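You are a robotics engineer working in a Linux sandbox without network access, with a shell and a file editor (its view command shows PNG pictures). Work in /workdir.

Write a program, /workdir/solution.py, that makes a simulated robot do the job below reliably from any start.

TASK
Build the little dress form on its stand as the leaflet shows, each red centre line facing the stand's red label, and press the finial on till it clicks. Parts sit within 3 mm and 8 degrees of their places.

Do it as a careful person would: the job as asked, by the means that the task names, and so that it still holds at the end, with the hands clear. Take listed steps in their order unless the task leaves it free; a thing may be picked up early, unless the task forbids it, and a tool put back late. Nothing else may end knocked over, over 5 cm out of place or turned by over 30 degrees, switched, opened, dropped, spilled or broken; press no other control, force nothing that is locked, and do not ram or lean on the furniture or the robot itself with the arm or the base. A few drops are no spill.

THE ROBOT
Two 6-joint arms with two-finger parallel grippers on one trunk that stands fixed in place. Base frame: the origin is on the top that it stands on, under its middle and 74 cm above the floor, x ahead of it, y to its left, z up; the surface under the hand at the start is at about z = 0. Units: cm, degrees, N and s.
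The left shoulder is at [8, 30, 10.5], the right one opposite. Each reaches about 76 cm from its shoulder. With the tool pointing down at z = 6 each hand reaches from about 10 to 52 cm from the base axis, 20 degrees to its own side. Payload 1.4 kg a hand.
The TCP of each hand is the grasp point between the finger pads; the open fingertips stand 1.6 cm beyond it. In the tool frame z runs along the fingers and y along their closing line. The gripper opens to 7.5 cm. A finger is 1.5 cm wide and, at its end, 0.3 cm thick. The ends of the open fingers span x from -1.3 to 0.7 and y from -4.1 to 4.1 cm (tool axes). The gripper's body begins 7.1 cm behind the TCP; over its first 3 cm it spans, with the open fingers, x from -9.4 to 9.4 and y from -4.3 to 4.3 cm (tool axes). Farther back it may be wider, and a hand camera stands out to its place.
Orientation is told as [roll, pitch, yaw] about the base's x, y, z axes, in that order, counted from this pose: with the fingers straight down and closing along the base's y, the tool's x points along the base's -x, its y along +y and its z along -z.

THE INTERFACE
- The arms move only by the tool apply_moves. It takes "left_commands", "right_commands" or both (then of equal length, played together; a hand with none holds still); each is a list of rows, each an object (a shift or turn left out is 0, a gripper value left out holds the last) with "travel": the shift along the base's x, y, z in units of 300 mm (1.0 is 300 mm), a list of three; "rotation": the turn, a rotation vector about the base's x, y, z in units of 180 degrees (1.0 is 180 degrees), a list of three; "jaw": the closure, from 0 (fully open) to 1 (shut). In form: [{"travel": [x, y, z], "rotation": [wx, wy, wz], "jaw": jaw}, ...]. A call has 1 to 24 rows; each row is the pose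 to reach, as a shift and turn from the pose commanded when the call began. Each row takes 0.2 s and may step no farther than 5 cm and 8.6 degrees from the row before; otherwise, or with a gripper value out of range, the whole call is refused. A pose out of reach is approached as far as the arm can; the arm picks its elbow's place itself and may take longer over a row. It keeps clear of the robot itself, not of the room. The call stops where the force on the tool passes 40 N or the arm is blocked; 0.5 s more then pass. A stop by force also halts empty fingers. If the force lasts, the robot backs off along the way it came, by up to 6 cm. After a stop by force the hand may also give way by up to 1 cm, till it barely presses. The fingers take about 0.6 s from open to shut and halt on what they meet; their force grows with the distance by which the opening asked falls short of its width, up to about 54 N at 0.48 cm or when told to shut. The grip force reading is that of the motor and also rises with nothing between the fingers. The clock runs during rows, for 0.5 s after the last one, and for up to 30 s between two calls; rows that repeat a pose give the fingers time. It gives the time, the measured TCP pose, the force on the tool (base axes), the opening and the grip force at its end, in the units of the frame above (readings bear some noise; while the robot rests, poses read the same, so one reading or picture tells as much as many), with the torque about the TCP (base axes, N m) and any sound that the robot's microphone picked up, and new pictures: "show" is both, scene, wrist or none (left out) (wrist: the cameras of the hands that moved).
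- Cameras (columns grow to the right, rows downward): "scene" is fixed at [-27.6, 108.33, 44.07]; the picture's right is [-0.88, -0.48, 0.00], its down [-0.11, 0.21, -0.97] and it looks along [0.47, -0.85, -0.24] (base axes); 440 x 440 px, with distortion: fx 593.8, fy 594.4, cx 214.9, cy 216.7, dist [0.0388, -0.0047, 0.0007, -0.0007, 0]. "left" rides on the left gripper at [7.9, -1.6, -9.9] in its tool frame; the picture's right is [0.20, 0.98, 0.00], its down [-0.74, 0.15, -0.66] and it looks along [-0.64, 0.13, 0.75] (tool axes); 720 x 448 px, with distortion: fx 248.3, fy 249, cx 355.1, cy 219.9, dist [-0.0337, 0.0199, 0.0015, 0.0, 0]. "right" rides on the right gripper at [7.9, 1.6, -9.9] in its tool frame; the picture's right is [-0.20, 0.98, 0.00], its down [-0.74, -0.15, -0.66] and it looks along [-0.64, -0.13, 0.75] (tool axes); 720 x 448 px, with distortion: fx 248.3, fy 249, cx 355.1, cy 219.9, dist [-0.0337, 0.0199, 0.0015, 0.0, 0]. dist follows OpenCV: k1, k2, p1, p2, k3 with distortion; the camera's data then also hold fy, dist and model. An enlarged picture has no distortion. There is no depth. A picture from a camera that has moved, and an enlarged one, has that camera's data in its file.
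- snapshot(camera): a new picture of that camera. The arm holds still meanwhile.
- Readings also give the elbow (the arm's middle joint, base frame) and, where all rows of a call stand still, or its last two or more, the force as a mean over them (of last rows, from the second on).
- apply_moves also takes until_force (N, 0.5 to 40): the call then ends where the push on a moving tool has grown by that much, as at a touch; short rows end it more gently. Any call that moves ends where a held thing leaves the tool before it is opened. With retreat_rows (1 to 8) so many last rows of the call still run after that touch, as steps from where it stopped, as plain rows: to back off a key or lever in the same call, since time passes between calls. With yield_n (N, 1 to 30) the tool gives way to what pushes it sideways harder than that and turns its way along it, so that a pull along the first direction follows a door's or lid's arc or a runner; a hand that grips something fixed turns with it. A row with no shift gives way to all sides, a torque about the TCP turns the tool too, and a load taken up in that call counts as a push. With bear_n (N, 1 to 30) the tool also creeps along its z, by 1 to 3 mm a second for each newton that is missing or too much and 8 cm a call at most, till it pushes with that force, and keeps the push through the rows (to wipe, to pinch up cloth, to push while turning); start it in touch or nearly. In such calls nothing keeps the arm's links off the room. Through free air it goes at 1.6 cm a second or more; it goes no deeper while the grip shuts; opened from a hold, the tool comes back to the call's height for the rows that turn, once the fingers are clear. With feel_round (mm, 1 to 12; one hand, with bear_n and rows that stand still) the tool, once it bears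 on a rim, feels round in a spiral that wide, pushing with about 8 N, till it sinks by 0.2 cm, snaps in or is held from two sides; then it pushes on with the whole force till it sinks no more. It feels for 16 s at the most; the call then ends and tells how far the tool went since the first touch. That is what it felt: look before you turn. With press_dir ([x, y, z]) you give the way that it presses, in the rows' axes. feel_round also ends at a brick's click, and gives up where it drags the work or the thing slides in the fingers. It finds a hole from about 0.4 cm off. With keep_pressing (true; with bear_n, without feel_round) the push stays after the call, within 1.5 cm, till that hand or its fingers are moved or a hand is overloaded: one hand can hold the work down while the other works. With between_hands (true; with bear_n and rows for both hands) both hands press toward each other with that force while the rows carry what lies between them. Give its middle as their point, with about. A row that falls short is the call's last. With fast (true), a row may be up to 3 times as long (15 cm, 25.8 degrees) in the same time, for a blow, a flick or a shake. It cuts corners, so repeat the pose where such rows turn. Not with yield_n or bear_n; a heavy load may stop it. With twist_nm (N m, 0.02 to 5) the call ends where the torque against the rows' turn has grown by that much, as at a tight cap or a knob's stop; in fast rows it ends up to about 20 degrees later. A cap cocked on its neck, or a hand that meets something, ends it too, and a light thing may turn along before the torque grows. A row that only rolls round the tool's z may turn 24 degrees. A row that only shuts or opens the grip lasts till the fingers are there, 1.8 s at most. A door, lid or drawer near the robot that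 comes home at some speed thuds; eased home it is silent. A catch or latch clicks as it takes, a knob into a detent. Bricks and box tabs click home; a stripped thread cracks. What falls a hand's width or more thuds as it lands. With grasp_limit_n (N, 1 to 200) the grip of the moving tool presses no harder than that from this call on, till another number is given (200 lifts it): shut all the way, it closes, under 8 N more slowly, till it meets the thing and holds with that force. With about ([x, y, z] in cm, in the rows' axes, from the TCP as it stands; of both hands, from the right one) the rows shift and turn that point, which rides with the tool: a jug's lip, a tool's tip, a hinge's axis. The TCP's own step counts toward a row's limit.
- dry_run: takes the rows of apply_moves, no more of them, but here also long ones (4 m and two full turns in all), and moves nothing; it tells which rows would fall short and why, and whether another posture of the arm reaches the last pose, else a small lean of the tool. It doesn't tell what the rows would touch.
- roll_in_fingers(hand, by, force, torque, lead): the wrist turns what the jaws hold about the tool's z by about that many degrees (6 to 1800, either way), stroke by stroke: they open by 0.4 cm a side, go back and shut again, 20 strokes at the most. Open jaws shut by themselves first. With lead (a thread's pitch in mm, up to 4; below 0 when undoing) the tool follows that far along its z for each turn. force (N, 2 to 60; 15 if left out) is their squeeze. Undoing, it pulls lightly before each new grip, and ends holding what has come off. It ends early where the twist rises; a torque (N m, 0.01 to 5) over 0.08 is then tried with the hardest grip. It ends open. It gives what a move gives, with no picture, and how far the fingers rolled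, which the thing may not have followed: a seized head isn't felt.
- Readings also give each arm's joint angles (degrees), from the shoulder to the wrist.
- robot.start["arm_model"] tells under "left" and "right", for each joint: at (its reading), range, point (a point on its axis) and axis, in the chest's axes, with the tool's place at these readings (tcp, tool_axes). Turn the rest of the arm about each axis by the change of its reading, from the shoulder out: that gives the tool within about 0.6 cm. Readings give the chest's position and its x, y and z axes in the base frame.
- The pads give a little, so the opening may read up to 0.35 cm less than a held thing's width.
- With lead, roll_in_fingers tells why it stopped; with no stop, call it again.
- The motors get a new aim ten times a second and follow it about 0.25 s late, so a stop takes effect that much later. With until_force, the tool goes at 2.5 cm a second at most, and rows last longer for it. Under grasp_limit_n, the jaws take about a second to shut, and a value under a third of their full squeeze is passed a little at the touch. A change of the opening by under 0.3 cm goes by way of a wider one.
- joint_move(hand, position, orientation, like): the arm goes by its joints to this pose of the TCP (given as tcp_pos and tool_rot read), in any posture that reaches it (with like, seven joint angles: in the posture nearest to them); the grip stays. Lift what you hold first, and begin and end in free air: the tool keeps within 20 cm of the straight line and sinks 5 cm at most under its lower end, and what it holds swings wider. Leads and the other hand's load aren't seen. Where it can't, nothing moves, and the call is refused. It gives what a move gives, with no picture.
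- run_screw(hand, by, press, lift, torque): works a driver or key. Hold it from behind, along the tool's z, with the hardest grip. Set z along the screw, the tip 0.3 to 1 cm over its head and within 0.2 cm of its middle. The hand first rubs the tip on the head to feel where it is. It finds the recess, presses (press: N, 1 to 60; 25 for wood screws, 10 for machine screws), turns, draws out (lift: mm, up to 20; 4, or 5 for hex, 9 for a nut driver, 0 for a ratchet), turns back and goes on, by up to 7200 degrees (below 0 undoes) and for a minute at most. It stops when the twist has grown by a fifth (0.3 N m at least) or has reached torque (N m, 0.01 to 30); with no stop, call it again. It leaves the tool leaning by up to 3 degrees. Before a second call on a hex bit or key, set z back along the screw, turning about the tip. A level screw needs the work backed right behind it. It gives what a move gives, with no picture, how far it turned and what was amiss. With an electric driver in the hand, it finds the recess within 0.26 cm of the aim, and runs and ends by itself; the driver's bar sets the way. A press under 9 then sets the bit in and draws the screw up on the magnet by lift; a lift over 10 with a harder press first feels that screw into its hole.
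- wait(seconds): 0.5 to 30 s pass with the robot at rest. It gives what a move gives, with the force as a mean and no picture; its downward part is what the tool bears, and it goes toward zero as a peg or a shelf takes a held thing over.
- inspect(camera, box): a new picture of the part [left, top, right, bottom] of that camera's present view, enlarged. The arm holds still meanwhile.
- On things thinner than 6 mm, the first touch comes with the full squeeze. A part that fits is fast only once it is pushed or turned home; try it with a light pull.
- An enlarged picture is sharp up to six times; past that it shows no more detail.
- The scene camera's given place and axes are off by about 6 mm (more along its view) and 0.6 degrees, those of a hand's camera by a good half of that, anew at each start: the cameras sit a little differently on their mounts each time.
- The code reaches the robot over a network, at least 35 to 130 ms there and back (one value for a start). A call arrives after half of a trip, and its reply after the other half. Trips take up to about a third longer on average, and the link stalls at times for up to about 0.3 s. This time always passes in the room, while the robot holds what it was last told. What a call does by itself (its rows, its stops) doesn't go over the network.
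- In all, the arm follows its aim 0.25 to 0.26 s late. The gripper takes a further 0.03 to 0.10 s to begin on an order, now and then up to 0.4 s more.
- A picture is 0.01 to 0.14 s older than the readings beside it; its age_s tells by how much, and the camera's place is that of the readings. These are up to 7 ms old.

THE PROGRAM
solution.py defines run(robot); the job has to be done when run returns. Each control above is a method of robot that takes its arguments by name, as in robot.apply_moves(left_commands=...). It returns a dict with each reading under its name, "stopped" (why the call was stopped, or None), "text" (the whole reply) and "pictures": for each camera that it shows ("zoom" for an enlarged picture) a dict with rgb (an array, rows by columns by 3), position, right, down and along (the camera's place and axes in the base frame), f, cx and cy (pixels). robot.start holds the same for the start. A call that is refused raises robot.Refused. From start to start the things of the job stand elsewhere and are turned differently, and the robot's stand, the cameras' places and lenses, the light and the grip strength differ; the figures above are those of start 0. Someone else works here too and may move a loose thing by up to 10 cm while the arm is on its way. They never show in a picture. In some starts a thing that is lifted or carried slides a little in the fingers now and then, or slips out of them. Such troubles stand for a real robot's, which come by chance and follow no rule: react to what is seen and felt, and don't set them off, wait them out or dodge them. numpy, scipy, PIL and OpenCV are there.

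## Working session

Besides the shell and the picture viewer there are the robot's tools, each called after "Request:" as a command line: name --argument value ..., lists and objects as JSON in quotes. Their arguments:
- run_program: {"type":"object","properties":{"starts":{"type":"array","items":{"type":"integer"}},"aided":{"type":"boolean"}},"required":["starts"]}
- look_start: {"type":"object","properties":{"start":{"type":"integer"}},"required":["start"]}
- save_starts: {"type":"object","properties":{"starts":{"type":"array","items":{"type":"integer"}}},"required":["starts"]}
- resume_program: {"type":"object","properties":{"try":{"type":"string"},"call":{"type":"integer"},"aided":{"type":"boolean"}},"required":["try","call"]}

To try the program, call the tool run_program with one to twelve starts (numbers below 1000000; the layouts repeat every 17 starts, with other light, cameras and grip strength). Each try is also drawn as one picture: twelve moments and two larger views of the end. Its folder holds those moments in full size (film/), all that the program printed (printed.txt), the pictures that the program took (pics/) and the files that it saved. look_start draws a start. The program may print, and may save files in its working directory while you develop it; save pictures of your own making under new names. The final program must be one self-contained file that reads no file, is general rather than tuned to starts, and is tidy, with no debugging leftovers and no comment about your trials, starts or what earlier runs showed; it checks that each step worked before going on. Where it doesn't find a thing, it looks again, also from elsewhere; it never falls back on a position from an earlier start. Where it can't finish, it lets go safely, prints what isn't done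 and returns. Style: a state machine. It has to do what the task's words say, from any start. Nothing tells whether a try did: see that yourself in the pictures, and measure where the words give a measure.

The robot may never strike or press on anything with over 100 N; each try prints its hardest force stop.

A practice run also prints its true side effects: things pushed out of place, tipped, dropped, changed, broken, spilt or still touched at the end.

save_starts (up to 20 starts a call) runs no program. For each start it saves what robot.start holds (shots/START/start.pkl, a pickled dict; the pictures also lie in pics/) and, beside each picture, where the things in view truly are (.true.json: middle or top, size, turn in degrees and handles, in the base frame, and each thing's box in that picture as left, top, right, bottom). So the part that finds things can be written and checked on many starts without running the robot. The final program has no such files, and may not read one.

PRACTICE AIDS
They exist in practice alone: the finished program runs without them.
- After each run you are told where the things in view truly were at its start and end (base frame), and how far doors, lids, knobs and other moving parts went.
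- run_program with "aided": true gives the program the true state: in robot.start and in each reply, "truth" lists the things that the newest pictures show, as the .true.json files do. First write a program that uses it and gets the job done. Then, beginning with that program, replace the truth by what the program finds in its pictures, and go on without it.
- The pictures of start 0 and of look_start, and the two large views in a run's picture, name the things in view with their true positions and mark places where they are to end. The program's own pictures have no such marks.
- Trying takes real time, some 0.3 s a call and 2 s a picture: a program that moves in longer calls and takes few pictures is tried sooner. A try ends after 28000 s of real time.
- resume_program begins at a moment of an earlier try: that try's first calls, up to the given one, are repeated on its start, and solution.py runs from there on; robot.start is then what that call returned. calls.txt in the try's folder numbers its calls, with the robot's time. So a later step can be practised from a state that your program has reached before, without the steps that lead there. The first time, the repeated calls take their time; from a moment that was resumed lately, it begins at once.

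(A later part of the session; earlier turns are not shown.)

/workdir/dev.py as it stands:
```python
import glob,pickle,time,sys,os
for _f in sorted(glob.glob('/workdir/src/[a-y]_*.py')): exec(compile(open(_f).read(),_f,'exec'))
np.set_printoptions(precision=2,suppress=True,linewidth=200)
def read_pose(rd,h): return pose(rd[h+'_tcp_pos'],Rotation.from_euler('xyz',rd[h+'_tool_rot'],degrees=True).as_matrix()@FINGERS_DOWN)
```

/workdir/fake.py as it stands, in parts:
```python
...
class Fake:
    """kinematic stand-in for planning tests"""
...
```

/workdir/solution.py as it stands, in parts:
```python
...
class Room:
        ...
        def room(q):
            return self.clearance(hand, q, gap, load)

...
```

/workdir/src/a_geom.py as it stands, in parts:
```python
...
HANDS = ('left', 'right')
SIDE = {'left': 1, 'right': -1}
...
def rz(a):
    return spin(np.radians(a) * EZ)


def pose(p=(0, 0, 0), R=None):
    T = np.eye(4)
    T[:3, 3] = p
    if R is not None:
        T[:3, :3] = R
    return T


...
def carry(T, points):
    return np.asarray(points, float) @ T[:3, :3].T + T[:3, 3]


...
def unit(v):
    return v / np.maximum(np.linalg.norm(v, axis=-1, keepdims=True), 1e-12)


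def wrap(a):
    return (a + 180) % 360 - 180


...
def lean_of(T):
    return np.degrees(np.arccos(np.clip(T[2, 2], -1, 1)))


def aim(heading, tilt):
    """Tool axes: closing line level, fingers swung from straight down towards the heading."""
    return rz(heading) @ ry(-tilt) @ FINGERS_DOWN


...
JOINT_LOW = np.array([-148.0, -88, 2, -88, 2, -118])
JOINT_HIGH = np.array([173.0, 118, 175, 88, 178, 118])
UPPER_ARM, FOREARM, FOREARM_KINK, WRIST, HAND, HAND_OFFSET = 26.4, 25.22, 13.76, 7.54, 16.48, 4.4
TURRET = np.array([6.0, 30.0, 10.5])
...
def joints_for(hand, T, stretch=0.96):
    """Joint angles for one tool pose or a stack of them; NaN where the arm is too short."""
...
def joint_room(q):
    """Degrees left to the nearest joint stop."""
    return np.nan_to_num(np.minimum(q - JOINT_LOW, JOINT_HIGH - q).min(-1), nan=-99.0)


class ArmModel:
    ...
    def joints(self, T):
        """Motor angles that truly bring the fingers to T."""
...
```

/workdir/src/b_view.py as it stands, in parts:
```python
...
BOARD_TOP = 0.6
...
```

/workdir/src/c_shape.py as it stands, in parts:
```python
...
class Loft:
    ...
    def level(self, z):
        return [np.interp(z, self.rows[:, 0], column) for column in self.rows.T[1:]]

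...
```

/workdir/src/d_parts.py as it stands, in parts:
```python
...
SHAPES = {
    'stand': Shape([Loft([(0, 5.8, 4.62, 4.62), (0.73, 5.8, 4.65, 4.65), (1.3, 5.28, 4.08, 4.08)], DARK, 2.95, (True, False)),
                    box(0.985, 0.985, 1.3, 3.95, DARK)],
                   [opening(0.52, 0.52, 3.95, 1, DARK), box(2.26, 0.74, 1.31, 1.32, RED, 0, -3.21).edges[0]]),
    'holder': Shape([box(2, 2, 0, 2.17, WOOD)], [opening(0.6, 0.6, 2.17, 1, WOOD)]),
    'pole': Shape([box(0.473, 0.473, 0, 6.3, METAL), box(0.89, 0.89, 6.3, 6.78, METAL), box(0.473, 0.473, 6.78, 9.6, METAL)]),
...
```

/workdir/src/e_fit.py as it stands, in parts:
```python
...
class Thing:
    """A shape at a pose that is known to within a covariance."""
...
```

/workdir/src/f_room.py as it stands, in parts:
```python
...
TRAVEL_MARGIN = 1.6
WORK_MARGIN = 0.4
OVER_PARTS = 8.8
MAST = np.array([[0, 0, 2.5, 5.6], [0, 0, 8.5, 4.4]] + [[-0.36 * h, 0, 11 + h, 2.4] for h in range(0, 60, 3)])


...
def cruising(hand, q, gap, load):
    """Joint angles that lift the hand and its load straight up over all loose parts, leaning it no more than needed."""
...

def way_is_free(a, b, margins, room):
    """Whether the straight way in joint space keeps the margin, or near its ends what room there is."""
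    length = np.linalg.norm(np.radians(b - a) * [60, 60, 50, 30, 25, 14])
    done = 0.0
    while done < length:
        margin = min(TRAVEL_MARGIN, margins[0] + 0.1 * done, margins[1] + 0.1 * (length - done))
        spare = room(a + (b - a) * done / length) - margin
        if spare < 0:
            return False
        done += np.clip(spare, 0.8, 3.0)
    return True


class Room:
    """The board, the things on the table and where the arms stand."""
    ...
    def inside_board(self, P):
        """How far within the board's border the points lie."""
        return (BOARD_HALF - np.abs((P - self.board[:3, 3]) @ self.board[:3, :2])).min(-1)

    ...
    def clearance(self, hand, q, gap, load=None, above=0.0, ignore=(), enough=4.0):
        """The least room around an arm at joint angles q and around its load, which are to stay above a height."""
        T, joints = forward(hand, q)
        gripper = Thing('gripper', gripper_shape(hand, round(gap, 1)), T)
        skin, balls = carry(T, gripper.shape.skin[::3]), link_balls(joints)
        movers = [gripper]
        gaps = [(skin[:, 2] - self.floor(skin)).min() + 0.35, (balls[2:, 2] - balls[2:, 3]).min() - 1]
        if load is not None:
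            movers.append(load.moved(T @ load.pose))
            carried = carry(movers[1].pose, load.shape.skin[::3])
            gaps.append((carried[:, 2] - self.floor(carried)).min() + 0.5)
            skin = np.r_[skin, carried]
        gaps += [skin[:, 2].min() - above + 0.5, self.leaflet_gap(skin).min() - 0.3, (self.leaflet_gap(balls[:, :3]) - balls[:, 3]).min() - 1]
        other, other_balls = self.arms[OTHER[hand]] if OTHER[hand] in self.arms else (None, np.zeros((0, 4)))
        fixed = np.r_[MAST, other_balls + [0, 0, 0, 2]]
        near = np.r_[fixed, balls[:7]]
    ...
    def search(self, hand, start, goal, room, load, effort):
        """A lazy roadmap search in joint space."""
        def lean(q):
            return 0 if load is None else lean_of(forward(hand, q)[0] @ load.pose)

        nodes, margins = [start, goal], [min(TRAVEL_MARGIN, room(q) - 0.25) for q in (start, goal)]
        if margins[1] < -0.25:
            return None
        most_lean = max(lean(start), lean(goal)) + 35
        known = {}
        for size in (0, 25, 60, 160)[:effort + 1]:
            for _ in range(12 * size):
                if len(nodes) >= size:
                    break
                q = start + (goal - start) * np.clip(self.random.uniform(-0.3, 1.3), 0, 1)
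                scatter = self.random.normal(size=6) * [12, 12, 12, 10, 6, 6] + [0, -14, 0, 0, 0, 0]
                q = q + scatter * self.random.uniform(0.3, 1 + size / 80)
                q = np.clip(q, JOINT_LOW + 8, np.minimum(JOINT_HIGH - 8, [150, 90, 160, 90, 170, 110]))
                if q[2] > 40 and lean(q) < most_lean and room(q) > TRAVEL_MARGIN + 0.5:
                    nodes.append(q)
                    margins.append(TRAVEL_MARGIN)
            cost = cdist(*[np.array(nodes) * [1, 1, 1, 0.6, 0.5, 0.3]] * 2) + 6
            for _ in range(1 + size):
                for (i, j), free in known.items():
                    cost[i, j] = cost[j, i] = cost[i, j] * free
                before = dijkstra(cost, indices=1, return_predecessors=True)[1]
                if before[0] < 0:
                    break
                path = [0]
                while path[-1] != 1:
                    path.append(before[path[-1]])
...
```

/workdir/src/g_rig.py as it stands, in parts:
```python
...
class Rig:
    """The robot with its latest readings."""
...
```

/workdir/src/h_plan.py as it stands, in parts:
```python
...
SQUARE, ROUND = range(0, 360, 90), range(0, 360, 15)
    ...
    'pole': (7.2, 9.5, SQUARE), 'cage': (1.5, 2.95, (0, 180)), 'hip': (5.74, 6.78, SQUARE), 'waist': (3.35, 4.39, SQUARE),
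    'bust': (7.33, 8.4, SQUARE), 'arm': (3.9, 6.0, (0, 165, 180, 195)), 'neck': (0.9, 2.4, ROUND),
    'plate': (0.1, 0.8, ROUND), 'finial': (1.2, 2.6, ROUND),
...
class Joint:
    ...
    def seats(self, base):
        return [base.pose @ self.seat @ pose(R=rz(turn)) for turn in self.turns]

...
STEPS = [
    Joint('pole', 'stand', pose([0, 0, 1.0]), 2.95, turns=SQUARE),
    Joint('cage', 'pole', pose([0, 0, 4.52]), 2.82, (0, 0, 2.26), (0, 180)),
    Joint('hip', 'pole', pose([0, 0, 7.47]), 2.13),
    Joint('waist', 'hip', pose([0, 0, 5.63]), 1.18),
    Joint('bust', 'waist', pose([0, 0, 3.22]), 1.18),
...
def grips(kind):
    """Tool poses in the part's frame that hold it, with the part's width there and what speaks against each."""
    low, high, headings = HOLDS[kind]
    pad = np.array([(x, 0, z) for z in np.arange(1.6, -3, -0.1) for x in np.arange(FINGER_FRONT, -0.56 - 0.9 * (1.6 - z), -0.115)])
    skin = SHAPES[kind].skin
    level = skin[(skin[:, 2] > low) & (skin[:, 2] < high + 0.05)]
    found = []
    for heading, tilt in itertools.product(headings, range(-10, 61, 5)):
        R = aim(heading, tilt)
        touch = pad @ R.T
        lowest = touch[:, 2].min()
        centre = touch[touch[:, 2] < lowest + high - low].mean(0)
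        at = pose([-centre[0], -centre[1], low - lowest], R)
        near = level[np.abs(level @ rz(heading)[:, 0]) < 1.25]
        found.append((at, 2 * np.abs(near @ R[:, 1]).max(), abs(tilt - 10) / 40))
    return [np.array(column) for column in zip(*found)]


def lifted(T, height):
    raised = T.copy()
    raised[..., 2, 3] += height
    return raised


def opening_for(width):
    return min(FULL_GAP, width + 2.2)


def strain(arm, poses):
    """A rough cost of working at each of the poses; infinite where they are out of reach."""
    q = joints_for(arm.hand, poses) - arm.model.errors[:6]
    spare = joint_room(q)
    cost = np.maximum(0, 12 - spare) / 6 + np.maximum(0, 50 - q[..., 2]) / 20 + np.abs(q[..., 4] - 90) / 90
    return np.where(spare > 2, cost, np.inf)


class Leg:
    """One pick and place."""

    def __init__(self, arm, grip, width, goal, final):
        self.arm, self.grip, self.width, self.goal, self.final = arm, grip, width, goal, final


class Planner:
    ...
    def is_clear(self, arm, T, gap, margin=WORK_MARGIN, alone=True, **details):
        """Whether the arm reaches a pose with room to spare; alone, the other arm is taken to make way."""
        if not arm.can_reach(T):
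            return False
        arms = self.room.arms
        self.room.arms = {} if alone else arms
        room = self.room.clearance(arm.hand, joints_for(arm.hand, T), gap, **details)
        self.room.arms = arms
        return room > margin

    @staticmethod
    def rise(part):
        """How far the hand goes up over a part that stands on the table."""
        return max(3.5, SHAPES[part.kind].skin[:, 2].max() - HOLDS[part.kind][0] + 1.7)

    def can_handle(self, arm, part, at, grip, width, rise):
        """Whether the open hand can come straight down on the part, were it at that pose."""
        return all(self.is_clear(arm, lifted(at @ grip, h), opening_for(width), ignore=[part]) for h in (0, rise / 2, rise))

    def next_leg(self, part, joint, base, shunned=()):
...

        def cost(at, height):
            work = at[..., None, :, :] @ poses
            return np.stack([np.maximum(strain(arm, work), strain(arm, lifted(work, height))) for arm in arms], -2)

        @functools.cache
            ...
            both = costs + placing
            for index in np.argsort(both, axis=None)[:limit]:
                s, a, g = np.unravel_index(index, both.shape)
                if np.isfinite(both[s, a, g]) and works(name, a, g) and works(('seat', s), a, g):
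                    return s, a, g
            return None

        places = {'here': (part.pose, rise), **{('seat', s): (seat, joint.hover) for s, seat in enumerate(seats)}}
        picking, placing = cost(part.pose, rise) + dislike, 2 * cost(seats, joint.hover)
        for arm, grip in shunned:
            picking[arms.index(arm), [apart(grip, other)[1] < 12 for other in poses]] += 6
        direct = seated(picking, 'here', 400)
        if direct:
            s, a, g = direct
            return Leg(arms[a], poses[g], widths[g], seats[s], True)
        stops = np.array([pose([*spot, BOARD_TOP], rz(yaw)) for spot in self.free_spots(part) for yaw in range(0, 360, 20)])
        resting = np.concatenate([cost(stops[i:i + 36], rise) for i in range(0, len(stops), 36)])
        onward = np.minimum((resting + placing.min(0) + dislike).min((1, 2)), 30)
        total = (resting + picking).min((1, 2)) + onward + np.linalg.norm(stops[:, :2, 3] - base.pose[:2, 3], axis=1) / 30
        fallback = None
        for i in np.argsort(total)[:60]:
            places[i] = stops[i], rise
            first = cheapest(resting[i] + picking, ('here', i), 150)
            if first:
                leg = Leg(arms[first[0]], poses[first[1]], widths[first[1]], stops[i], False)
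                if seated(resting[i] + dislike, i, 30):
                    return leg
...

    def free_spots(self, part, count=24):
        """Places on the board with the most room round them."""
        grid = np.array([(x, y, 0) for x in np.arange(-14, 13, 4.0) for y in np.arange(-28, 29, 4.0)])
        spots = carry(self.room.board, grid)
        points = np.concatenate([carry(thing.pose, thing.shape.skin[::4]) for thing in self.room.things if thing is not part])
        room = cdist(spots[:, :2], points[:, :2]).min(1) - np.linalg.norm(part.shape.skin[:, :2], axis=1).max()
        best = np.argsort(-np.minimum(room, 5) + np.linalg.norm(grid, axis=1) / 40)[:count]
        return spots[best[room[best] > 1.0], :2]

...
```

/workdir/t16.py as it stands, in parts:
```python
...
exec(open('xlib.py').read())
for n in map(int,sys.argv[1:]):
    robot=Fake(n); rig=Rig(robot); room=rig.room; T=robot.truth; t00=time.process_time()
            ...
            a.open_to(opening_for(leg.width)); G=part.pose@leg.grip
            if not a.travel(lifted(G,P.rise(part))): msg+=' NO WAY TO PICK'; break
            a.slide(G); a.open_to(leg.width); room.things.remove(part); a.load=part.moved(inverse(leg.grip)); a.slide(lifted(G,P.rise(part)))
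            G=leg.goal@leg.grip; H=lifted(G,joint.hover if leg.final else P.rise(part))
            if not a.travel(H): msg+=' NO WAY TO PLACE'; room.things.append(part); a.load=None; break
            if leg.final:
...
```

```bash
cd /workdir && cat > t17.py <<'E'
from dev import *
np.set_printoptions(precision=0)
for ys in (-12,-2,3,8,18):
    stand=pose([31.6,ys,.6],rz(-90)); built={'stand':stand}
    print('ys',ys)
    for k,j in enumerate(STEPS):
        seat=built[j.base]@j.seat; built[j.kind]=seat
        if k<4: continue
        poses,w,dis=grips(j.kind)
        for h in HANDS:
            best=[]
            for turn in j.turns[:1]:
                W=seat@pose(R=rz(turn))@poses; q=joints_for(h,W); q2=joints_for(h,lifted(W,j.hover)); r=np.minimum(joint_room(q),joint_room(q2))
                o=np.argsort(-r)[:3]
                print('  ',j.kind,h,(r>2).sum(),' | '.join('hd %d tilt %d room %.0f %s'%(wrap(np.degrees(np.arctan2(W[i][1,1],W[i][0,1]))-90),180-lean_of(poses[i])+.5,r[i],q[i]) for i in o[:2] if r[i]>-5))
E
python3 t17.py
```

```text
ys -12
   bust left 2 hd -90 tilt 60 room 40 [ 49.  15.  72.  40.  55. -24.] | hd -90 tilt 55 room 28 [ 50.  19.  63.  51.  58. -26.]
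   bust right 6 hd 0 tilt 60 room 31 [ 54. -20. 104.  51. 135.  35.] | hd 0 tilt 55 room 24 [ 52. -17.  98.  57. 130.  37.]
   arm left 2 hd -90 tilt 60 room 48 [ 55.  26.  68.  32.  60. -19.] | hd -90 tilt 55 room 35 [ 55.  30.  57.  43.  62. -22.]
   arm right 5 hd 75 tilt 60 room 16 [ -0. -16. 107.  65.  33. -62.] | hd 75 tilt 55 room 13 [  2. -14. 103.  69.  38. -62.]
   arm left 16 hd -75 tilt 60 room 58 [ 47.  -1. 101.  24.  66. -15.] | hd -75 tilt 55 room 49 [ 48.   2.  94.  32.  68. -17.]
   arm right 6 hd 90 tilt 60 room 33 [ 26.  -7. 102.  48.  39. -46.] | hd 90 tilt 55 room 26 [ 27.  -4.  96.  55.  43. -48.]
   neck left 15 hd -60 tilt 60 room 49 [58.  8. 80. 31. 88. -1.] | hd -45 tilt 60 room 47 [ 63.  10.  78.  33. 106.   9.]
   neck right 35 hd 30 tilt 60 room 43 [ 38. -29. 110.  39.  97.   4.] | hd 45 tilt 60 room 42 [ 29. -29. 110.  40.  76.  -8.]
   plate left 9 hd -60 tilt 60 room 44 [58.  9. 76. 35. 88. -1.] | hd -45 tilt 60 room 42 [ 63.  10.  74.  37. 106.   9.]
   plate right 28 hd 30 tilt 60 room 39 [ 39. -29. 106.  43.  98.   4.] | hd 45 tilt 60 room 38 [ 28. -28. 106.  43.  76.  -9.]
   finial left 8 hd -60 tilt 60 room 40 [58. 11. 68. 40. 88. -1.] | hd -45 tilt 60 room 38 [ 63.  13.  66.  42. 106.   9.]
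   finial right 25 hd 30 tilt 60 room 37 [ 39. -26. 100.  46.  97.   4.] | hd 45 tilt 60 room 36 [ 29. -25.  99.  47.  76.  -8.]
ys -2
   bust left 6 hd -90 tilt 60 room 35 [ 37.   1.  87.  46.  46. -34.] | hd -90 tilt 55 room 26 [ 38.   4.  80.  54.  50. -36.]
   bust right 7 hd 90 tilt 60 room 29 [ 31.  -3.  90.  52.  42. -40.] | hd 0 tilt 60 room 22 [ 65.   1.  85.  58. 142.  47.]
   arm left 5 hd -90 tilt 60 room 50 [ 46.   8.  90.  31.  53. -26.] | hd -90 tilt 55 room 40 [ 47.  11.  82.  40.  56. -28.]
   arm right 13 hd 75 tilt 60 room 44 [ 24. -17. 112.  38.  48. -32.] | hd 75 tilt 55 room 36 [ 25. -15. 107.  45.  51. -34.]
   arm left 16 hd -75 tilt 60 room 50 [ 32. -14. 111.  32.  54. -25.] | hd -75 tilt 55 room 42 [ 33. -11. 105.  40.  57. -27.]
   arm right 6 hd 90 tilt 60 room 47 [ 41.   3.  95.  34.  49. -30.] | hd 90 tilt 55 room 39 [ 42.   5.  89.  42.  53. -32.]
   neck left 31 hd -45 tilt 60 room 49 [54. -9. 98. 32. 98.  5.] | hd -60 tilt 60 room 49 [48. -9. 97. 32. 79. -6.]
   neck right 36 hd 45 tilt 60 room 48 [ 49. -16. 103.  33.  93.   2.] | hd 60 tilt 60 room 47 [ 42. -15. 102.  34.  74.  -9.]
   plate left 26 hd -45 tilt 60 room 45 [54. -9. 94. 36. 98.  5.] | hd -60 tilt 60 room 44 [47. -9. 93. 36. 79. -6.]
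   plate right 28 hd 45 tilt 60 room 44 [ 49. -15.  99.  37.  93.   2.] | hd 60 tilt 60 room 42 [ 41. -14.  97.  38.  74. -10.]
   finial left 23 hd -45 tilt 60 room 42 [54. -7. 87. 40. 98.  5.] | hd -60 tilt 60 room 42 [48. -6. 87. 40. 79. -6.]
   finial right 24 hd 45 tilt 60 room 41 [ 49. -13.  92.  41.  93.   2.] | hd 60 tilt 60 room 40 [ 42. -12.  91.  42.  74.  -9.]
ys 3
   bust left 8 hd -90 tilt 60 room 27 [ 29.  -4.  90.  53.  41. -42.] | hd 0 tilt 60 room 23 [ 65.  -1.  87.  57. 141.  46.]
   bust right 6 hd 90 tilt 60 room 36 [ 38.   2.  86.  45.  47. -32.] | hd 90 tilt 55 room 27 [ 40.   5.  79.  53.  51. -35.]
   arm left 6 hd -90 tilt 60 room 46 [ 40.   1.  96.  35.  48. -31.] | hd -90 tilt 55 room 38 [ 41.   4.  90.  43.  52. -34.]
   arm right 16 hd 75 tilt 60 room 51 [ 34. -13. 110.  31.  55. -24.] | hd 75 tilt 55 room 43 [ 35. -10. 104.  39.  58. -26.]
   arm left 12 hd -75 tilt 60 room 42 [ 22. -18. 112.  40.  46. -34.] | hd -75 tilt 55 room 35 [ 23. -15. 107.  47.  50. -36.]
   arm right 5 hd 90 tilt 60 room 50 [ 47.  10.  88.  31.  54. -25.] | hd 90 tilt 55 room 40 [ 48.  13.  81.  40.  57. -28.]
   neck left 35 hd -45 tilt 60 room 48 [ 47. -17. 104.  34.  92.   1.] | hd -60 tilt 60 room 46 [ 40. -16. 102.  35.  73. -10.]
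   neck right 32 hd 45 tilt 60 room 49 [55. -7. 96. 32. 99.  5.] | hd 60 tilt 60 room 49 [49. -7. 96. 32. 80. -6.]
   plate left 28 hd -45 tilt 60 room 43 [ 47. -17. 100.  37.  92.   1.] | hd -60 tilt 60 room 42 [ 40. -16.  98.  39.  72. -11.]
   plate right 24 hd 45 tilt 60 room 45 [55. -7. 92. 36. 99.  5.] | hd 60 tilt 60 room 45 [49. -7. 92. 36. 80. -6.]
   finial left 26 hd -45 tilt 60 room 41 [ 47. -15.  93.  41.  92.   1.] | hd -60 tilt 60 room 39 [ 40. -13.  92.  43.  73. -10.]
   finial right 21 hd 45 tilt 60 room 42 [55. -5. 86. 40. 99.  5.] | hd 60 tilt 60 room 42 [49. -5. 85. 40. 80. -6.]
ys 8
   bust left 8 hd 0 tilt 60 room 28 [ 60. -12.  97.  53. 138.  41.] | hd 0 tilt 55 room 21 [ 58.  -9.  91.  60. 134.  42.]
   bust right 3 hd 90 tilt 60 room 39 [ 45.   8.  80.  41.  52. -27.] | hd 90 tilt 55 room 29 [ 46.  12.  71.  51.  55. -29.]
   arm left 6 hd -90 tilt 60 room 40 [ 32.  -4. 100.  41.  43. -38.] | hd -90 tilt 55 room 33 [ 34.  -1.  95.  48.  47. -41.]
   arm right 17 hd 75 tilt 60 room 55 [ 42.  -7. 106.  26.  61. -18.] | hd 75 tilt 55 room 47 [ 43.  -4. 100.  34.  64. -20.]
   arm left 10 hd -75 tilt 60 room 30 [ 10. -18. 110.  52.  38. -47.] | hd -75 tilt 55 room 24 [ 12. -16. 106.  57.  43. -48.]
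   arm right 3 hd 90 tilt 60 room 50 [ 52.  18.  78.  30.  57. -22.] | hd 90 tilt 55 room 39 [ 52.  21.  70.  41.  60. -24.]
   neck left 36 hd -45 tilt 60 room 45 [ 38. -24. 108.  37.  84.  -3.] | hd -30 tilt 60 room 44 [ 47. -24. 107.  37. 105.   9.]
   neck right 22 hd 60 tilt 60 room 50 [55.  1. 88. 31. 85. -3.] | hd 45 tilt 60 room 49 [ 60.   2.  87.  32. 103.   8.]
   plate left 29 hd -45 tilt 60 room 41 [ 38. -24. 104.  40.  84.  -4.] | hd -30 tilt 60 room 40 [ 47. -23. 103.  41. 105.   9.]
   plate right 17 hd 60 tilt 60 room 45 [54.  1. 84. 35. 85. -3.] | hd 45 tilt 60 room 44 [ 60.   2.  83.  36. 103.   8.]
   finial left 27 hd -45 tilt 60 room 39 [ 38. -21.  98.  44.  84.  -3.] | hd -30 tilt 60 room 38 [ 47. -21.  97.  45. 105.   9.]
   finial right 14 hd 60 tilt 60 room 42 [55.  3. 77. 39. 85. -3.] | hd 45 tilt 60 room 41 [ 60.   4.  76.  40. 103.   8.]
ys 18
   bust left 6 hd 0 tilt 60 room 34 [ 43. -31. 111.  48. 126.  25.] | hd 0 tilt 55 room 28 [ 41. -27. 105.  54. 122.  26.]
   bust right 1 hd 90 tilt 60 room 35 [ 54.  27.  56.  42.  59. -20.]
   arm left 5 hd -90 tilt 60 room 16 [ 14.  -7. 100.  65.  33. -64.] | hd -90 tilt 55 room 12 [ 16.  -6.  96.  69.  38. -64.]
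   arm right 12 hd 75 tilt 60 room 59 [ 53.   8.  91.  23.  71. -11.] | hd 90 tilt 60 room 50 [ 49.  13.  84.  30.  55. -23.]
   arm left 0 
   arm right 0 
   neck left 33 hd -30 tilt 60 room 39 [ 21. -35. 113.  43.  82.  -4.] | hd -15 tilt 60 room 39 [ 33. -35. 112.  44. 105.   9.]
   neck right 5 hd 60 tilt 60 room 44 [63. 21. 64. 35. 92.  1.] | hd 75 tilt 60 room 42 [58. 22. 62. 37. 75. -9.]
   plate left 27 hd -30 tilt 60 room 35 [ 21. -34. 108.  46.  82.  -5.] | hd -15 tilt 60 room 34 [ 33. -34. 108.  47. 106.   9.]
   plate right 3 hd 60 tilt 60 room 38 [63. 22. 59. 39. 92.  1.] | hd 75 tilt 60 room 35 [58. 23. 57. 41. 75. -9.]
   finial left 23 hd -30 tilt 60 room 33 [ 21. -32. 102.  50.  82.  -4.] | hd -15 tilt 60 room 33 [ 33. -31. 102.  50. 106.   9.]
   finial right 1 hd 60 tilt 60 room 29 [63. 25. 49. 46. 92.  1.]
```

```bash
cd /workdir && cat > t17.py <<'E'
from dev import *
np.set_printoptions(precision=0)
for name,h,p in (('arm18','left',[31.6,24.4,22.5]),('arm18 hover','left',[31.6,24.4,24.7]),('plate18','left',[31.6,18,30]),('plate3','left',[31.6,3,30]),('plate-12','right',[31.6,-12,30]),('fin3','left',[31.6,3,31.5])):
    print(name); print('   ',np.arange(-120,61,15.))
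    for t in range(30,75,5):
        print(t,np.array([max(-9,joint_room(joints_for(h,pose(p,aim(hd,t))))) for hd in range(-120,61,15)]))
print(joints_for('left',pose([31.6,24.4,24.7],aim(-75,60))),joints_for('left',pose([31.6,24.4,24.7],aim(-45,50))))
E
python3 t17.py
```

```text
arm18
    [-120. -105.  -90.  -75.  -60.  -45.  -30.  -15.    0.   15.   30.   45.   60.]
30 [-9. -9. -9. -0.  7. 14. 18. 19. 18. 15. 10.  3. -6.]
35 [-9. -9. -9.  1. 10. 18. 23. 25. 24. 20. 13.  4. -6.]
40 [-9. -9. -9.  1. 13. 22. 28. 30. 29. 24. 16.  6. -7.]
45 [-9. -9. -9.  2. 15. 26. 33. 35. 34. 29. 20.  7. -8.]
50 [-9. -9. -9.  1. 18. 31. 38. 41. 39. 34. 23.  8. -9.]
55 [-9. -9. -9.  1. 20. 35. 43. 46. 45. 39. 27.  8. -9.]
60 [-9. -9. -9. -1. 23. 40. 48. 45. 46. 44. 30.  8. -9.]
65 [-9. -9. -9. -3. 26. 38. 44. 40. 42. 44. 29.  7. -9.]
70 [-9. -9. -9. -8. 21. 33. 40. 36. 38. 40. 24.  5. -9.]
arm18 hover
    [-120. -105.  -90.  -75.  -60.  -45.  -30.  -15.    0.   15.   30.   45.   60.]
30 [-9. -9. -9. -6.  2.  9. 13. 14. 14. 10.  5. -3. -9.]
35 [-9. -9. -9. -5.  5. 13. 18. 20. 19. 15.  8. -1. -9.]
40 [-9. -9. -9. -4.  8. 17. 23. 25. 24. 20. 12.  1. -9.]
45 [-9. -9. -9. -4. 11. 22. 28. 31. 30. 24. 15.  2. -9.]
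50 [-9. -9. -9. -4. 13. 26. 34. 36. 35. 29. 18.  3. -9.]
55 [-9. -9. -9. -4. 16. 31. 39. 42. 41. 34. 22.  3. -9.]
60 [-9. -9. -9. -6. 18. 36. 45. 47. 46. 40. 26.  3. -9.]
65 [-9. -9. -9. -8. 21. 38. 46. 42. 44. 44. 29.  2. -9.]
70 [-9. -9. -9. -9. 21. 33. 42. 38. 40. 40. 24.  0. -9.]
plate18
    [-120. -105.  -90.  -75.  -60.  -45.  -30.  -15.    0.   15.   30.   45.   60.]
30 [-9. -9. -9. -9. -5. -0.  2.  1. -2. -8. -9. -9. -9.]
35 [-9. -9. -9. -9. -0.  6.  8.  8.  4. -3. -9. -9. -9.]
40 [-9. -9. -9. -6.  5. 12. 15. 14. 10.  2. -9. -9. -9.]
45 [-9. -9. -9. -2. 10. 18. 21. 21. 16.  6. -8. -9. -9.]
50 [-9. -9. -9.  1. 16. 24. 28. 27. 22. 11. -5. -9. -9.]
55 [-9. -9. -9.  4. 21. 30. 34. 33. 28. 16. -3. -9. -9.]
60 [-9. -9. -9.  8. 27. 37. 41. 40. 34. 21. -1. -9. -9.]
65 [-9. -9. -9. 11. 33. 44. 47. 47. 41. 27.  0. -9. -9.]
70 [-9. -9. -9. 15. 33. 51. 48. 49. 46. 28.  2. -9. -9.]
plate3
    [-120. -105.  -90.  -75.  -60.  -45.  -30.  -15.    0.   15.   30.   45.   60.]
30 [-9. -9. -9. -9. -4. -3. -5. -9. -9. -9. -9. -9. -9.]
35 [-9. -9. -9.  1.  6.  8.  5. -1. -9. -9. -9. -9. -9.]
40 [-9. -9. -2.  9. 15. 17. 14.  8. -5. -9. -9. -9. -9.]
45 [-9. -9.  6. 17. 24. 25. 23. 16.  3. -9. -9. -9. -9.]
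50 [-9. -8. 13. 25. 32. 33. 31. 23.  9. -9. -9. -9. -9.]
55 [-9. -3. 20. 33. 39. 41. 39. 31. 16. -9. -9. -9. -9.]
60 [-9.  2. 27. 41. 47. 49. 47. 39. 23. -4. -9. -9. -9.]
65 [-9.  8. 35. 50. 55. 57. 55. 47. 31. -0. -9. -9. -9.]
70 [-9. 13. 31. 48. 64. 65. 63. 44. 28.  4. -9. -9. -9.]
plate-12
    [-120. -105.  -90.  -75.  -60.  -45.  -30.  -15.    0.   15.   30.   45.   60.]
30 [-9. -9. -9. -9. -9. -9. -9. -9. -6. -1.  2.  1. -2.]
35 [-9. -9. -9. -9. -9. -9. -9. -9.  0.  6.  9.  9.  5.]
40 [-9. -9. -9. -9. -9. -9. -9. -5.  6. 13. 16. 16. 11.]
45 [-9. -9. -9. -9. -9. -9. -9. -1. 12. 20. 23. 23. 18.]
50 [-9. -9. -9. -9. -9. -9. -9.  3. 18. 27. 30. 30. 25.]
55 [-9. -9. -9. -9. -9. -9. -9.  8. 24. 33. 37. 36. 31.]
60 [-9. -9. -9. -9. -9. -9. -9. 12. 31. 40. 44. 43. 38.]
65 [-9. -9. -9. -9. -9. -9. -9. 17. 38. 48. 51. 50. 46.]
70 [-9. -9. -9. -9. -9. -9. -9. 22. 36. 55. 54. 55. 49.]
fin3
    [-120. -105.  -90.  -75.  -60.  -45.  -30.  -15.    0.   15.   30.   45.   60.]
30 [-9 -9 -9 -9 -9 -9 -9 -9 -9 -9 -9 -9 -9]
35 [-9. -9. -9. -7.  0.  2. -1. -9. -9. -9. -9. -9. -9.]
40 [-9. -9. -9.  4. 10. 12.  9.  2. -9. -9. -9. -9. -9.]
45 [-9. -9.  0. 13. 19. 21. 18. 11. -3. -9. -9. -9. -9.]
50 [-9. -9.  8. 21. 28. 29. 27. 19.  5. -9. -9. -9. -9.]
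55 [-9. -8. 16. 29. 36. 38. 35. 27. 12. -9. -9. -9. -9.]
60 [-9. -2. 24. 38. 44. 46. 43. 35. 19. -9. -9. -9. -9.]
65 [-9.  3. 32. 46. 52. 54. 51. 44. 28. -5. -9. -9. -9.]
70 [-9.  9. 31. 48. 60. 62. 60. 44. 28. -0. -9. -9. -9.]
[-15.  -6.  92.  94.  30. -90.] [ -4. -25. 105.  62.  55. -37.]
```

```bash
cd /workdir && python3 - <<'E'
s=open('src/f_room.py').read()
s=s.replace("(balls[2:, 2] - balls[2:, 3]).min() - 1]\n","(balls[2:, 2] - balls[2:, 3]).min() - 1,\n                (joints[3] - joints[0]) @ rz(-SIDE[hand] * q[0])[:, 0] - 2]\n")
open('src/f_room.py','w').write(s)
s=open('src/h_plan.py').read()
s=s.replace("'arm': (3.9, 6.0, (0, 165, 180, 195))","'arm': (3.2, 5.4, (0, 150, 165, 180, 195, 210))")
s=s.replace("""        near = level[np.abs(level @ rz(heading)[:, 0]) < 1.25]""","""        near = level[np.abs(level @ rz(heading)[:, 0]) < (0.9 if kind == 'arm' else 1.25)]""")
s=s.replace("""        return all(self.is_clear(arm, lifted(at @ grip, h), opening_for(width), ignore=[part]) for h in (0, rise / 2, rise))
""","""        return (all(self.is_clear(arm, lifted(at @ grip, h), opening_for(width), ignore=[part]) for h in (0, rise / 2, rise))
                and self.is_clear(arm, at @ grip, width, 0.2, ignore=[part]))
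""")
open('src/h_plan.py','w').write(s)
s=open('t16.py').read()
s=s.replace("msg+=' NO WAY TO PICK'; break","msg+=' NO WAY TO PICK %s %s %s'%dbg(a,lifted(G,P.rise(part))); break").replace("msg+=' NO WAY TO PLACE';","msg+=' NO WAY TO PLACE %s %s %s'%dbg(a,H);")
s=s.replace("for n in map","def dbg(a,T):\n    q0,q1=a.motors,joints_for(a.hand,T); return q0,q1,np.array([room.clearance(a.hand,q,a.gap,a.load) for q in (q0,cruising(a.hand,q0,a.gap,a.load),cruising(a.hand,q1,a.gap,a.load),q1)])\nfor n in map")
open('t16.py','w').write(s)
E
python3 t16.py 3 0 > /tmp/a.txt & python3 t16.py 1 2 > /tmp/b.txt; wait; cat /tmp/a.txt /tmp/b.txt
```

```text
--- start 3 8.0
   pole    l tilt 15 view#0 d 31 el 28 cross 93 ownel 59 0.6 s
   cage    l tilt 10 ->(22,0) l tilt 15 view#1 d 31 el 10 cross 109 ownel 49 5.3 s
   hip     r tilt 35 view#2 d 26 el 11 cross 95 ownel 45 8.2 s
   waist   l tilt 30 view#0 d 26 el 14 cross 80 ownel 42 1.2 s
   bust    l tilt 50 view#0 d 26 el 11 cross 80 ownel 39 1.3 s
   arm     r tilt 15 ->(22,0) r tilt 40 view#0 d 26 el 12 cross 113 ownel 17 2.8 s
   arm     l tilt 5 NO WAY TO PLACE [ 14.29   8.07 100.07  71.06  85.07  99.33] [ 53.96  -7.24 115.51  74.53  94.15 -55.94] [0.7  1.27 3.47 2.97] 9.1 s
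   neck    l tilt 15 NO WAY TO PLACE [ 23.57  43.56  53.92  74.34 102.62  56.66] [ 59.79  22.32  87.51  56.55  83.67 -24.45] [2.22 2.48 0.3  1.21] 14.1 s
   plate   r tilt 10 ->(42,0) r tilt 10 ->(42,0) r tilt 10 ->(42,0) r tilt 10 ->(42,0) 37.4 s
   finial  l tilt 45 view#0 d 22 el -5 cross 107 ownel 24 3.8 s
  clock 308 calls 163 cpu 84
--- start 0 -2.0
   pole    l tilt 20 view#1 d 31 el 28 cross 108 ownel 57 1.6 s
   cage    r tilt 20 view#0 d 26 el 9 cross 79 ownel 46 0.7 s
   hip     r tilt 30 view#0 d 26 el 11 cross 80 ownel 48 0.7 s
   waist   l tilt 35 view#1 d 26 el 14 cross 109 ownel 39 6.0 s
   bust    l tilt 10 ->(26,14) l tilt 50 view#0 d 22 el 11 cross 125 ownel 39 1.8 s
   arm     r tilt 25 ->(22,6) l tilt 40 view#0 d 26 el 12 cross 79 ownel 17 6.1 s
   arm     l tilt 10 ->(26,10) r tilt 15 ->(22,6) r tilt 10 ->(22,6) r tilt 10 ->(22,6) 21.8 s
   neck    r tilt 10 NO WAY TO PLACE [ -1.22  10.38 102.7   67.49  80.02 -93.27] [65.4  26.87 80.82 65.26 97.1  44.96] [5.17 8.22 1.96 2.12] 9.4 s
   plate   r tilt 10 NO WAY TO PICK [ -1.22  10.38 102.7   67.49  80.02 -93.27] [ 45.2  -15.18 131.94  53.5   92.27  13.01] [5.92 8.22 1.07 1.14] 18.6 s
   finial  r tilt 45 view#0 d 22 el -5 cross 77 ownel 24 1.2 s
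  clock 310 calls 158 cpu 68
--- start 1 18.0
   pole    l tilt 10 view#1 d 31 el 28 cross 93 ownel 62 0.5 s
   cage    l tilt 10 view#0 d 26 el 9 cross 80 ownel 68 2.7 s
   hip     l tilt 50 view#0 d 22 el 10 cross 96 ownel 35 1.2 s
   waist   l tilt 30 view#0 d 26 el 13 cross 92 ownel 43 0.8 s
   bust    l tilt 45 view#0 d 26 el 11 cross 92 ownel 42 1.3 s
   arm     r tilt 25 ->(26,6) r tilt 50 view#0 d 26 el 11 cross 108 ownel 9 3.6 s
   arm     l tilt 10 ->(42,10) l tilt 10 ->(42,10) l tilt 10 ->(42,10) l tilt 10 ->(42,10) 18.1 s
   neck    l tilt 5 NO WAY TO PICK [ 30.34  30.8   67.32  74.73  82.99 -44.23] [ -9.4   -1.74 116.32  65.83  94.98  94.62] [1.72 1.72 1.15 1.2 ] 14.1 s
   plate   l tilt 10 ->(22,10) r tilt 25 NO WAY TO PICK [-52.6  -18.04  94.29  77.82  74.37 -28.98] [ 71.05  23.34  91.94  42.94 102.59  28.62] [7.48 7.48 0.3  0.81] 32.0 s
   finial  l tilt 45 view#0 d 26 el 10 cross 92 ownel 24 10.4 s
  clock 305 calls 162 cpu 85
--- start 2 8.0
   pole    l tilt 15 view#0 d 31 el 28 cross 93 ownel 60 0.5 s
   cage    l tilt 15 view#1 d 31 el 10 cross 108 ownel 50 4.3 s
   hip     r tilt 35 view#0 d 26 el 10 cross 92 ownel 45 6.2 s
   waist   l tilt 30 view#0 d 26 el 13 cross 91 ownel 43 1.1 s
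   bust    l tilt 10 ->(34,24) l tilt 50 view#0 d 26 el 11 cross 80 ownel 39 1.6 s
   arm     r tilt 40 view#0 d 26 el 12 cross 126 ownel 17 1.3 s
   arm     l tilt 10 ->(22,16) l tilt 55 view#0 d 22 el 12 cross 111 ownel 4 6.1 s
   neck    l tilt 40 view#0 d 26 el 11 cross 92 ownel 28 1.4 s
   plate   r tilt 10 ->(22,0) r tilt 15 NO WAY TO PICK [ 63.91  15.71 100.8   55.92  83.45 -40.66] [ 62.81  11.81 105.78  49.72  98.06  31.92] [1.2  1.95 0.1  0.56] 24.1 s
   finial  l tilt 45 view#0 d 22 el -5 cross 107 ownel 25 4.8 s
  clock 317 calls 146 cpu 51
```

```bash
cd /workdir && python3 - <<'E'
s=open('src/f_room.py').read()
s=s.replace('''        most_lean = max(lean(start), lean(goal)) + 35
        known = {}
        for size in (0, 25, 60, 160)[:effort + 1]:
''','''        most_lean = max(lean(start), lean(goal)) + 50
        known = {}
        for size in (0, 25, 60, 120)[:effort + 1]:
            if size == 25:
                ways_out = [q for end in (start, goal) for q in [*backing_off(end, room), *drawn_in(end)]]
                nodes += [q for q in ways_out if room(q) > 0.3 and lean(q) < most_lean]
                margins += [min(TRAVEL_MARGIN, room(q) - 0.25) for q in nodes[2:]]
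''')
s=s.replace('''            cost = cdist(*[np.array(nodes) * [1, 1, 1, 0.6, 0.5, 0.3]] * 2) + 6
            for _ in range(1 + size):''','''            cost = cdist(*[np.array(nodes) * [1, 1, 1, 0.6, 0.5, 0.3]] * 2) + 6
            for _ in range(1 + 3 * size):''')
s=s.replace('''def way_is_free(a, b, margins, room):
    """Whether the straight way in joint space keeps the margin, or near its ends what room there is."""
    length = np.linalg.norm(np.radians(b - a) * [60, 60, 50, 30, 25, 14])
''','''def backing_off(q, room):
    """Steps out of a tight place, each in the direction that gains most room."""
    steps = np.degrees(np.diag(1.6 / LEVERS))
    for _ in range(4):
        if room(q) > TRAVEL_MARGIN + 1:
            return
        slope = np.array([room(q + 0.3 * step) - room(q - 0.3 * step) for step in steps])
        q = np.clip(q + unit(slope) @ steps, JOINT_LOW + 3, JOINT_HIGH - 3)
        yield q


def drawn_in(q):
    """The arm drawn back towards its foot, by halves and in full."""
    back = np.r_[min(q[0], 55), -22, 96, 66, 90, q[5]]
    return [(q + back) / 2, back]


def way_is_free(a, b, margins, room):
    """Whether the straight way in joint space keeps the margin, or near its ends what room there is."""
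    length = np.linalg.norm(np.radians(b - a) * LEVERS)
''')
s=s.replace("OVER_PARTS = 8.8\n","OVER_PARTS = 8.8\nLEVERS = np.array([60.0, 60, 50, 30, 25, 14])\n")
open('src/f_room.py','w').write(s)
s=open('src/h_plan.py').read()
s=s.replace('''class Leg:''','''def crowding(arm, poses, tower):
    """A rough cost of working close to the mast or to the half-built form, or of reaching past them."""
    foot = TURRET[:2] * [1, SIDE[arm.hand]]
    tip, camera, knuckle = ((poses @ point)[..., :2] for point in ([0, 0, 0, 1], [9, 0, -11, 1], [-HAND_OFFSET, 0, -HAND, 1]))
    points = np.stack([tip, camera] + [foot + (knuckle - foot) * t for t in (0.55, 0.7, 0.85, 1, 1.1)])
    to_mast, to_tower = (np.linalg.norm(points - place, axis=-1).min(0) for place in (0, tower[:2]))
    return np.maximum(0, 12 - to_mast) / 3 + np.maximum(0, 15 - to_tower) * np.clip((tower[2] - 7) / 30, 0, 0.5)


class Leg:''')
s=s.replace('''        def cost(at, height):
            work = at[..., None, :, :] @ poses
            return np.stack([np.maximum(strain(arm, work), strain(arm, lifted(work, height))) for arm in arms], -2)
''','''        def cost(at, height, seated=False):
            work = at[..., None, :, :] @ poses
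            return np.stack([np.maximum(strain(arm, work), strain(arm, lifted(work, height)))
                             + (0 if seated else crowding(arm, work, np.r_[base.pose[:2, 3], seats[0, 2, 3]])) for arm in arms], -2)
''')
s=s.replace("2 * cost(seats, joint.hover)","2 * cost(seats, joint.hover, True)")
s=s.replace("np.linalg.norm(stops[:, :2, 3] - base.pose[:2, 3], axis=1) / 30","np.linalg.norm(stops[:, :2, 3] - base.pose[:2, 3], axis=1) / 60")
s=s.replace("        stops = np.array([pose([*spot, BOARD_TOP], rz(yaw)) for spot in self.free_spots(part) for yaw in range(0, 360, 20)])","        yaws = [0] if joint.turns is ROUND else range(0, 360, 20)\n        stops = np.array([pose([*spot, BOARD_TOP], rz(yaw)) for spot in self.free_spots(part) for yaw in yaws])")
a=s.index("    def free_spots"); b=s.index("    @staticmethod\n    def views_of")
s=s[:a]+'''    def free_spots(self, part):
        """Places on the board with room round them."""
        spots = carry(self.room.board, [(x, y, 0) for x in np.arange(-14, 13, 5.0) for y in np.arange(-30, 31, 5.0)])
        reach = np.linalg.norm(part.shape.skin[:, :2], axis=1).max()
        points = np.concatenate([carry(thing.pose, thing.shape.skin[::4]) for thing in self.room.things if thing is not part])
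        room = np.minimum(cdist(spots[:, :2], points[:, :2]).min(1), self.room.inside_board(spots) + 3) - reach
        return spots[room >= min(4.5, np.sort(room)[-15]), :2]

'''+s[b:]
open('src/h_plan.py','w').write(s)
E
python3 t16.py 3 0 > /tmp/a.txt & python3 t16.py 1 2 > /tmp/b.txt; wait; cat /tmp/a.txt /tmp/b.txt
```

```text
--- start 3 8.0
   pole    l tilt 15 view#0 d 31 el 28 cross 93 ownel 59 0.5 s
   cage    l tilt 10 ->(22,18) l tilt 5 view#0 d 31 el 10 cross 107 ownel 57 2.1 s
   hip     r tilt 35 view#2 d 26 el 11 cross 95 ownel 45 12.4 s
   waist   l tilt 30 view#0 d 26 el 14 cross 80 ownel 42 0.9 s
   bust    l tilt 50 view#0 d 26 el 11 cross 80 ownel 39 1.4 s
   arm     r tilt 10 ->(22,-7) r tilt 40 view#0 d 26 el 12 cross 113 ownel 17 2.4 s
   arm     l tilt 5 ->(37,33) l tilt 50 view#0 d 22 el 12 cross 127 ownel 8 5.9 s
   neck    l tilt 10 ->(32,23) l tilt 40 view#0 d 26 el 11 cross 92 ownel 27 5.5 s
   plate   r tilt 10 ->(22,-7) l tilt 10 NO WAY TO PLACE [66.93 29.65 81.26 59.15 91.2   6.82] [ 14.5   10.58 107.16  55.21  82.89 -45.06] [3.95 4.89 2.04 2.07] 35.5 s
   finial  r tilt 50 view#0 d 22 el -5 cross 107 ownel 20 9.3 s
  clock 367 calls 173 cpu 76
--- start 0 -2.0
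   pole    l tilt 20 view#1 d 31 el 28 cross 108 ownel 57 1.8 s
   cage    r tilt 20 view#0 d 26 el 9 cross 79 ownel 46 0.7 s
   hip     r tilt 30 view#0 d 26 el 11 cross 110 ownel 48 1.5 s
   waist   l tilt 35 view#0 d 26 el 13 cross 91 ownel 39 7.1 s
   bust    l tilt 10 ->(27,18) r tilt 55 view#0 d 22 el 11 cross 80 ownel 36 4.1 s
   arm     r tilt 25 ->(32,-17) r tilt 55 view#0 d 26 el 12 cross 81 ownel 4 3.7 s
   arm     l tilt 5 ->(22,13) r tilt 15 ->(37,-17) r tilt 10 ->(37,-17) r tilt 10 ->(37,-17) 22.1 s
   neck    r tilt 5 ->(37,-17) r tilt 40 view#0 d 22 el -4 cross 92 ownel 27 2.6 s
   plate   r tilt 10 ->(37,-22) r tilt 10 ->(37,-22) r tilt 10 ->(37,-22) r tilt 10 ->(37,-22) 30.3 s
   finial  r tilt 45 view#0 d 22 el -5 cross 77 ownel 24 2.2 s
  clock 389 calls 211 cpu 76
--- start 1 18.0
   pole    l tilt 10 view#1 d 31 el 28 cross 93 ownel 62 0.5 s
   cage    l tilt 10 view#0 d 26 el 9 cross 80 ownel 68 1.4 s
   hip     l tilt 50 view#0 d 22 el 10 cross 96 ownel 35 1.0 s
   waist   l tilt 30 view#0 d 26 el 13 cross 92 ownel 43 0.8 s
   bust    l tilt 55 view#0 d 26 el 11 cross 92 ownel 36 2.1 s
   arm     r tilt 10 ->(32,-2) r tilt 50 view#0 d 26 el 11 cross 108 ownel 9 2.7 s
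   arm     l tilt 10 ->(27,-2) l tilt 10 ->(27,-2) l tilt 10 ->(27,-2) l tilt 10 ->(27,-2) 14.3 s
   neck    l tilt 10 ->(27,38) l tilt 45 view#0 d 26 el 12 cross 80 ownel 23 34.6 s
   plate   r tilt 10 ->(22,-2) l tilt 10 ->(22,3) l tilt 10 ->(22,3) l tilt 10 ->(22,3) 21.8 s
   finial  l tilt 45 view#0 d 26 el 10 cross 92 ownel 24 1.1 s
  clock 377 calls 210 cpu 81
--- start 2 8.0
   pole    l tilt 15 view#0 d 31 el 28 cross 93 ownel 60 0.5 s
   cage    l tilt 15 view#1 d 31 el 10 cross 108 ownel 50 6.9 s
   hip     r tilt 35 view#2 d 26 el 11 cross 95 ownel 45 32.4 s
   waist   l tilt 30 view#0 d 26 el 13 cross 91 ownel 43 1.2 s
   bust    l tilt 10 ->(32,28) l tilt 50 view#0 d 26 el 11 cross 80 ownel 39 1.4 s
   arm     r tilt 40 view#0 d 26 el 12 cross 126 ownel 17 2.0 s
   arm     l tilt 20 ->(37,33) l tilt 50 view#0 d 22 el 12 cross 126 ownel 9 4.5 s
   neck    l tilt 40 view#0 d 26 el 11 cross 92 ownel 28 4.7 s
   plate   r tilt 10 ->(22,-12) l tilt 10 ->(37,23) l tilt 10 ->(37,23) l tilt 10 ->(37,23) 29.1 s
   finial  l tilt 45 view#0 d 22 el -5 cross 107 ownel 25 3.9 s
  clock 351 calls 174 cpu 87
```

```bash
cd /workdir && sed -i 's/self.is_clear(arm, at @ grip, width, 0.2, ignore=\[part\])/self.is_clear(arm, at @ grip, width, 0.1, ignore=[part])/' src/h_plan.py && cat > t17.py <<'E'
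from fake import *
exec(open('xlib.py').read())
rig=Rig(Fake(0)); room=rig.room; P=Planner(rig)
for ys in (-2,18):
    room.board=pose([35.6,ys,0]); built={'stand':Thing('stand',SHAPES['stand'],pose([31.6,ys,.6],rz(-90)))}; room.things=[built['stand']]
    for k,j in enumerate(STEPS):
        seat=built[j.base].pose@j.seat
        if k in (6,):
            poses,w,dis=grips(j.kind); a=rig.arms['left']
            for g in range(len(poses)):
                W=seat@poses[g]; s=max(strain(a,W),strain(a,lifted(W,j.hover)))
                if np.isfinite(s):
                    q=joints_for('left',W)
                    print(ys,'hd %d tilt %d'%(wrap(np.degrees(np.arctan2(W[1,1],W[0,1]))-90),180-lean_of(poses[g])+.5),'strain %.1f'%s,'w %.2f open %.2f closed %.2f'%(w[g],room.clearance('left',q,opening_for(w[g])),room.clearance('left',q,w[g])),'table %.2f'%Room.clearance(room,'left',joints_for('left',pose([35,ys+22,.6],rz(180))@poses[g]),5.))
        built[j.kind]=Thing(j.kind,SHAPES[j.kind],seat); room.things.append(built[j.kind])
E
python3 t17.py
```

```text
-2 hd -105 tilt 45 strain 2.1 w 2.60 open 0.96 closed 0.17 table 3.55
-2 hd -105 tilt 50 strain 1.6 w 2.60 open 0.93 closed 0.17 table 2.76
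-2 hd -105 tilt 55 strain 1.1 w 2.60 open 0.76 closed 0.17 table 1.56
-2 hd -105 tilt 60 strain 0.6 w 2.60 open 0.53 closed 0.07 table 0.37
-2 hd -90 tilt 35 strain 1.1 w 2.68 open 1.32 closed 0.57 table 3.55
-2 hd -90 tilt 40 strain 0.4 w 2.68 open 1.36 closed 0.56 table 3.55
-2 hd -90 tilt 45 strain 0.4 w 2.68 open 1.33 closed 0.56 table 3.55
-2 hd -90 tilt 50 strain 0.5 w 2.68 open 1.33 closed 0.56 table 2.76
-2 hd -90 tilt 55 strain 0.5 w 2.68 open 1.21 closed 0.56 table 1.56
-2 hd -90 tilt 60 strain 0.6 w 2.68 open 0.97 closed 0.56 table 0.37
-2 hd -75 tilt 25 strain 1.8 w 2.60 open 0.65 closed 0.15 table 3.55
-2 hd -75 tilt 30 strain 0.7 w 2.60 open 0.80 closed 0.17 table 3.55
-2 hd -75 tilt 35 strain 0.2 w 2.60 open 0.90 closed 0.17 table 3.55
-2 hd -75 tilt 40 strain 0.3 w 2.60 open 0.90 closed 0.17 table 3.55
-2 hd -75 tilt 45 strain 0.3 w 2.60 open 0.82 closed 0.17 table 3.55
-2 hd -75 tilt 50 strain 0.3 w 2.60 open 0.78 closed 0.17 table 2.76
-2 hd -75 tilt 55 strain 0.4 w 2.60 open 0.67 closed 0.14 table 1.56
-2 hd -75 tilt 60 strain 0.4 w 2.60 open 0.45 closed 0.07 table 0.37
-2 hd -59 tilt 25 strain 1.1 w 2.46 open 0.13 closed -0.21 table 3.55
-2 hd -59 tilt 30 strain 0.1 w 2.46 open 0.26 closed -0.15 table 3.55
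-2 hd -59 tilt 35 strain 0.1 w 2.46 open 0.36 closed -0.14 table 3.55
-2 hd -59 tilt 40 strain 0.1 w 2.46 open 0.38 closed -0.14 table 3.55
-2 hd -59 tilt 45 strain 0.2 w 2.46 open 0.28 closed -0.14 table 3.55
-2 hd -59 tilt 50 strain 0.2 w 2.46 open 0.24 closed -0.16 table 2.76
-2 hd -59 tilt 55 strain 0.2 w 2.46 open 0.12 closed -0.20 table 1.56
-2 hd -59 tilt 60 strain 0.2 w 2.46 open 0.02 closed -0.20 table 0.37
18 hd -59 tilt 35 strain 1.7 w 2.46 open 0.36 closed -0.14 table 3.55
18 hd -59 tilt 40 strain 1.3 w 2.46 open 0.38 closed -0.14 table 3.55
18 hd -59 tilt 45 strain 0.9 w 2.46 open 0.28 closed -0.14 table 3.55
18 hd -59 tilt 50 strain 0.5 w 2.46 open 0.24 closed -0.16 table 2.76
18 hd -59 tilt 55 strain 0.6 w 2.46 open 0.12 closed -0.20 table 1.56
18 hd -59 tilt 60 strain 0.6 w 2.46 open 0.02 closed -0.20 table 0.37
```

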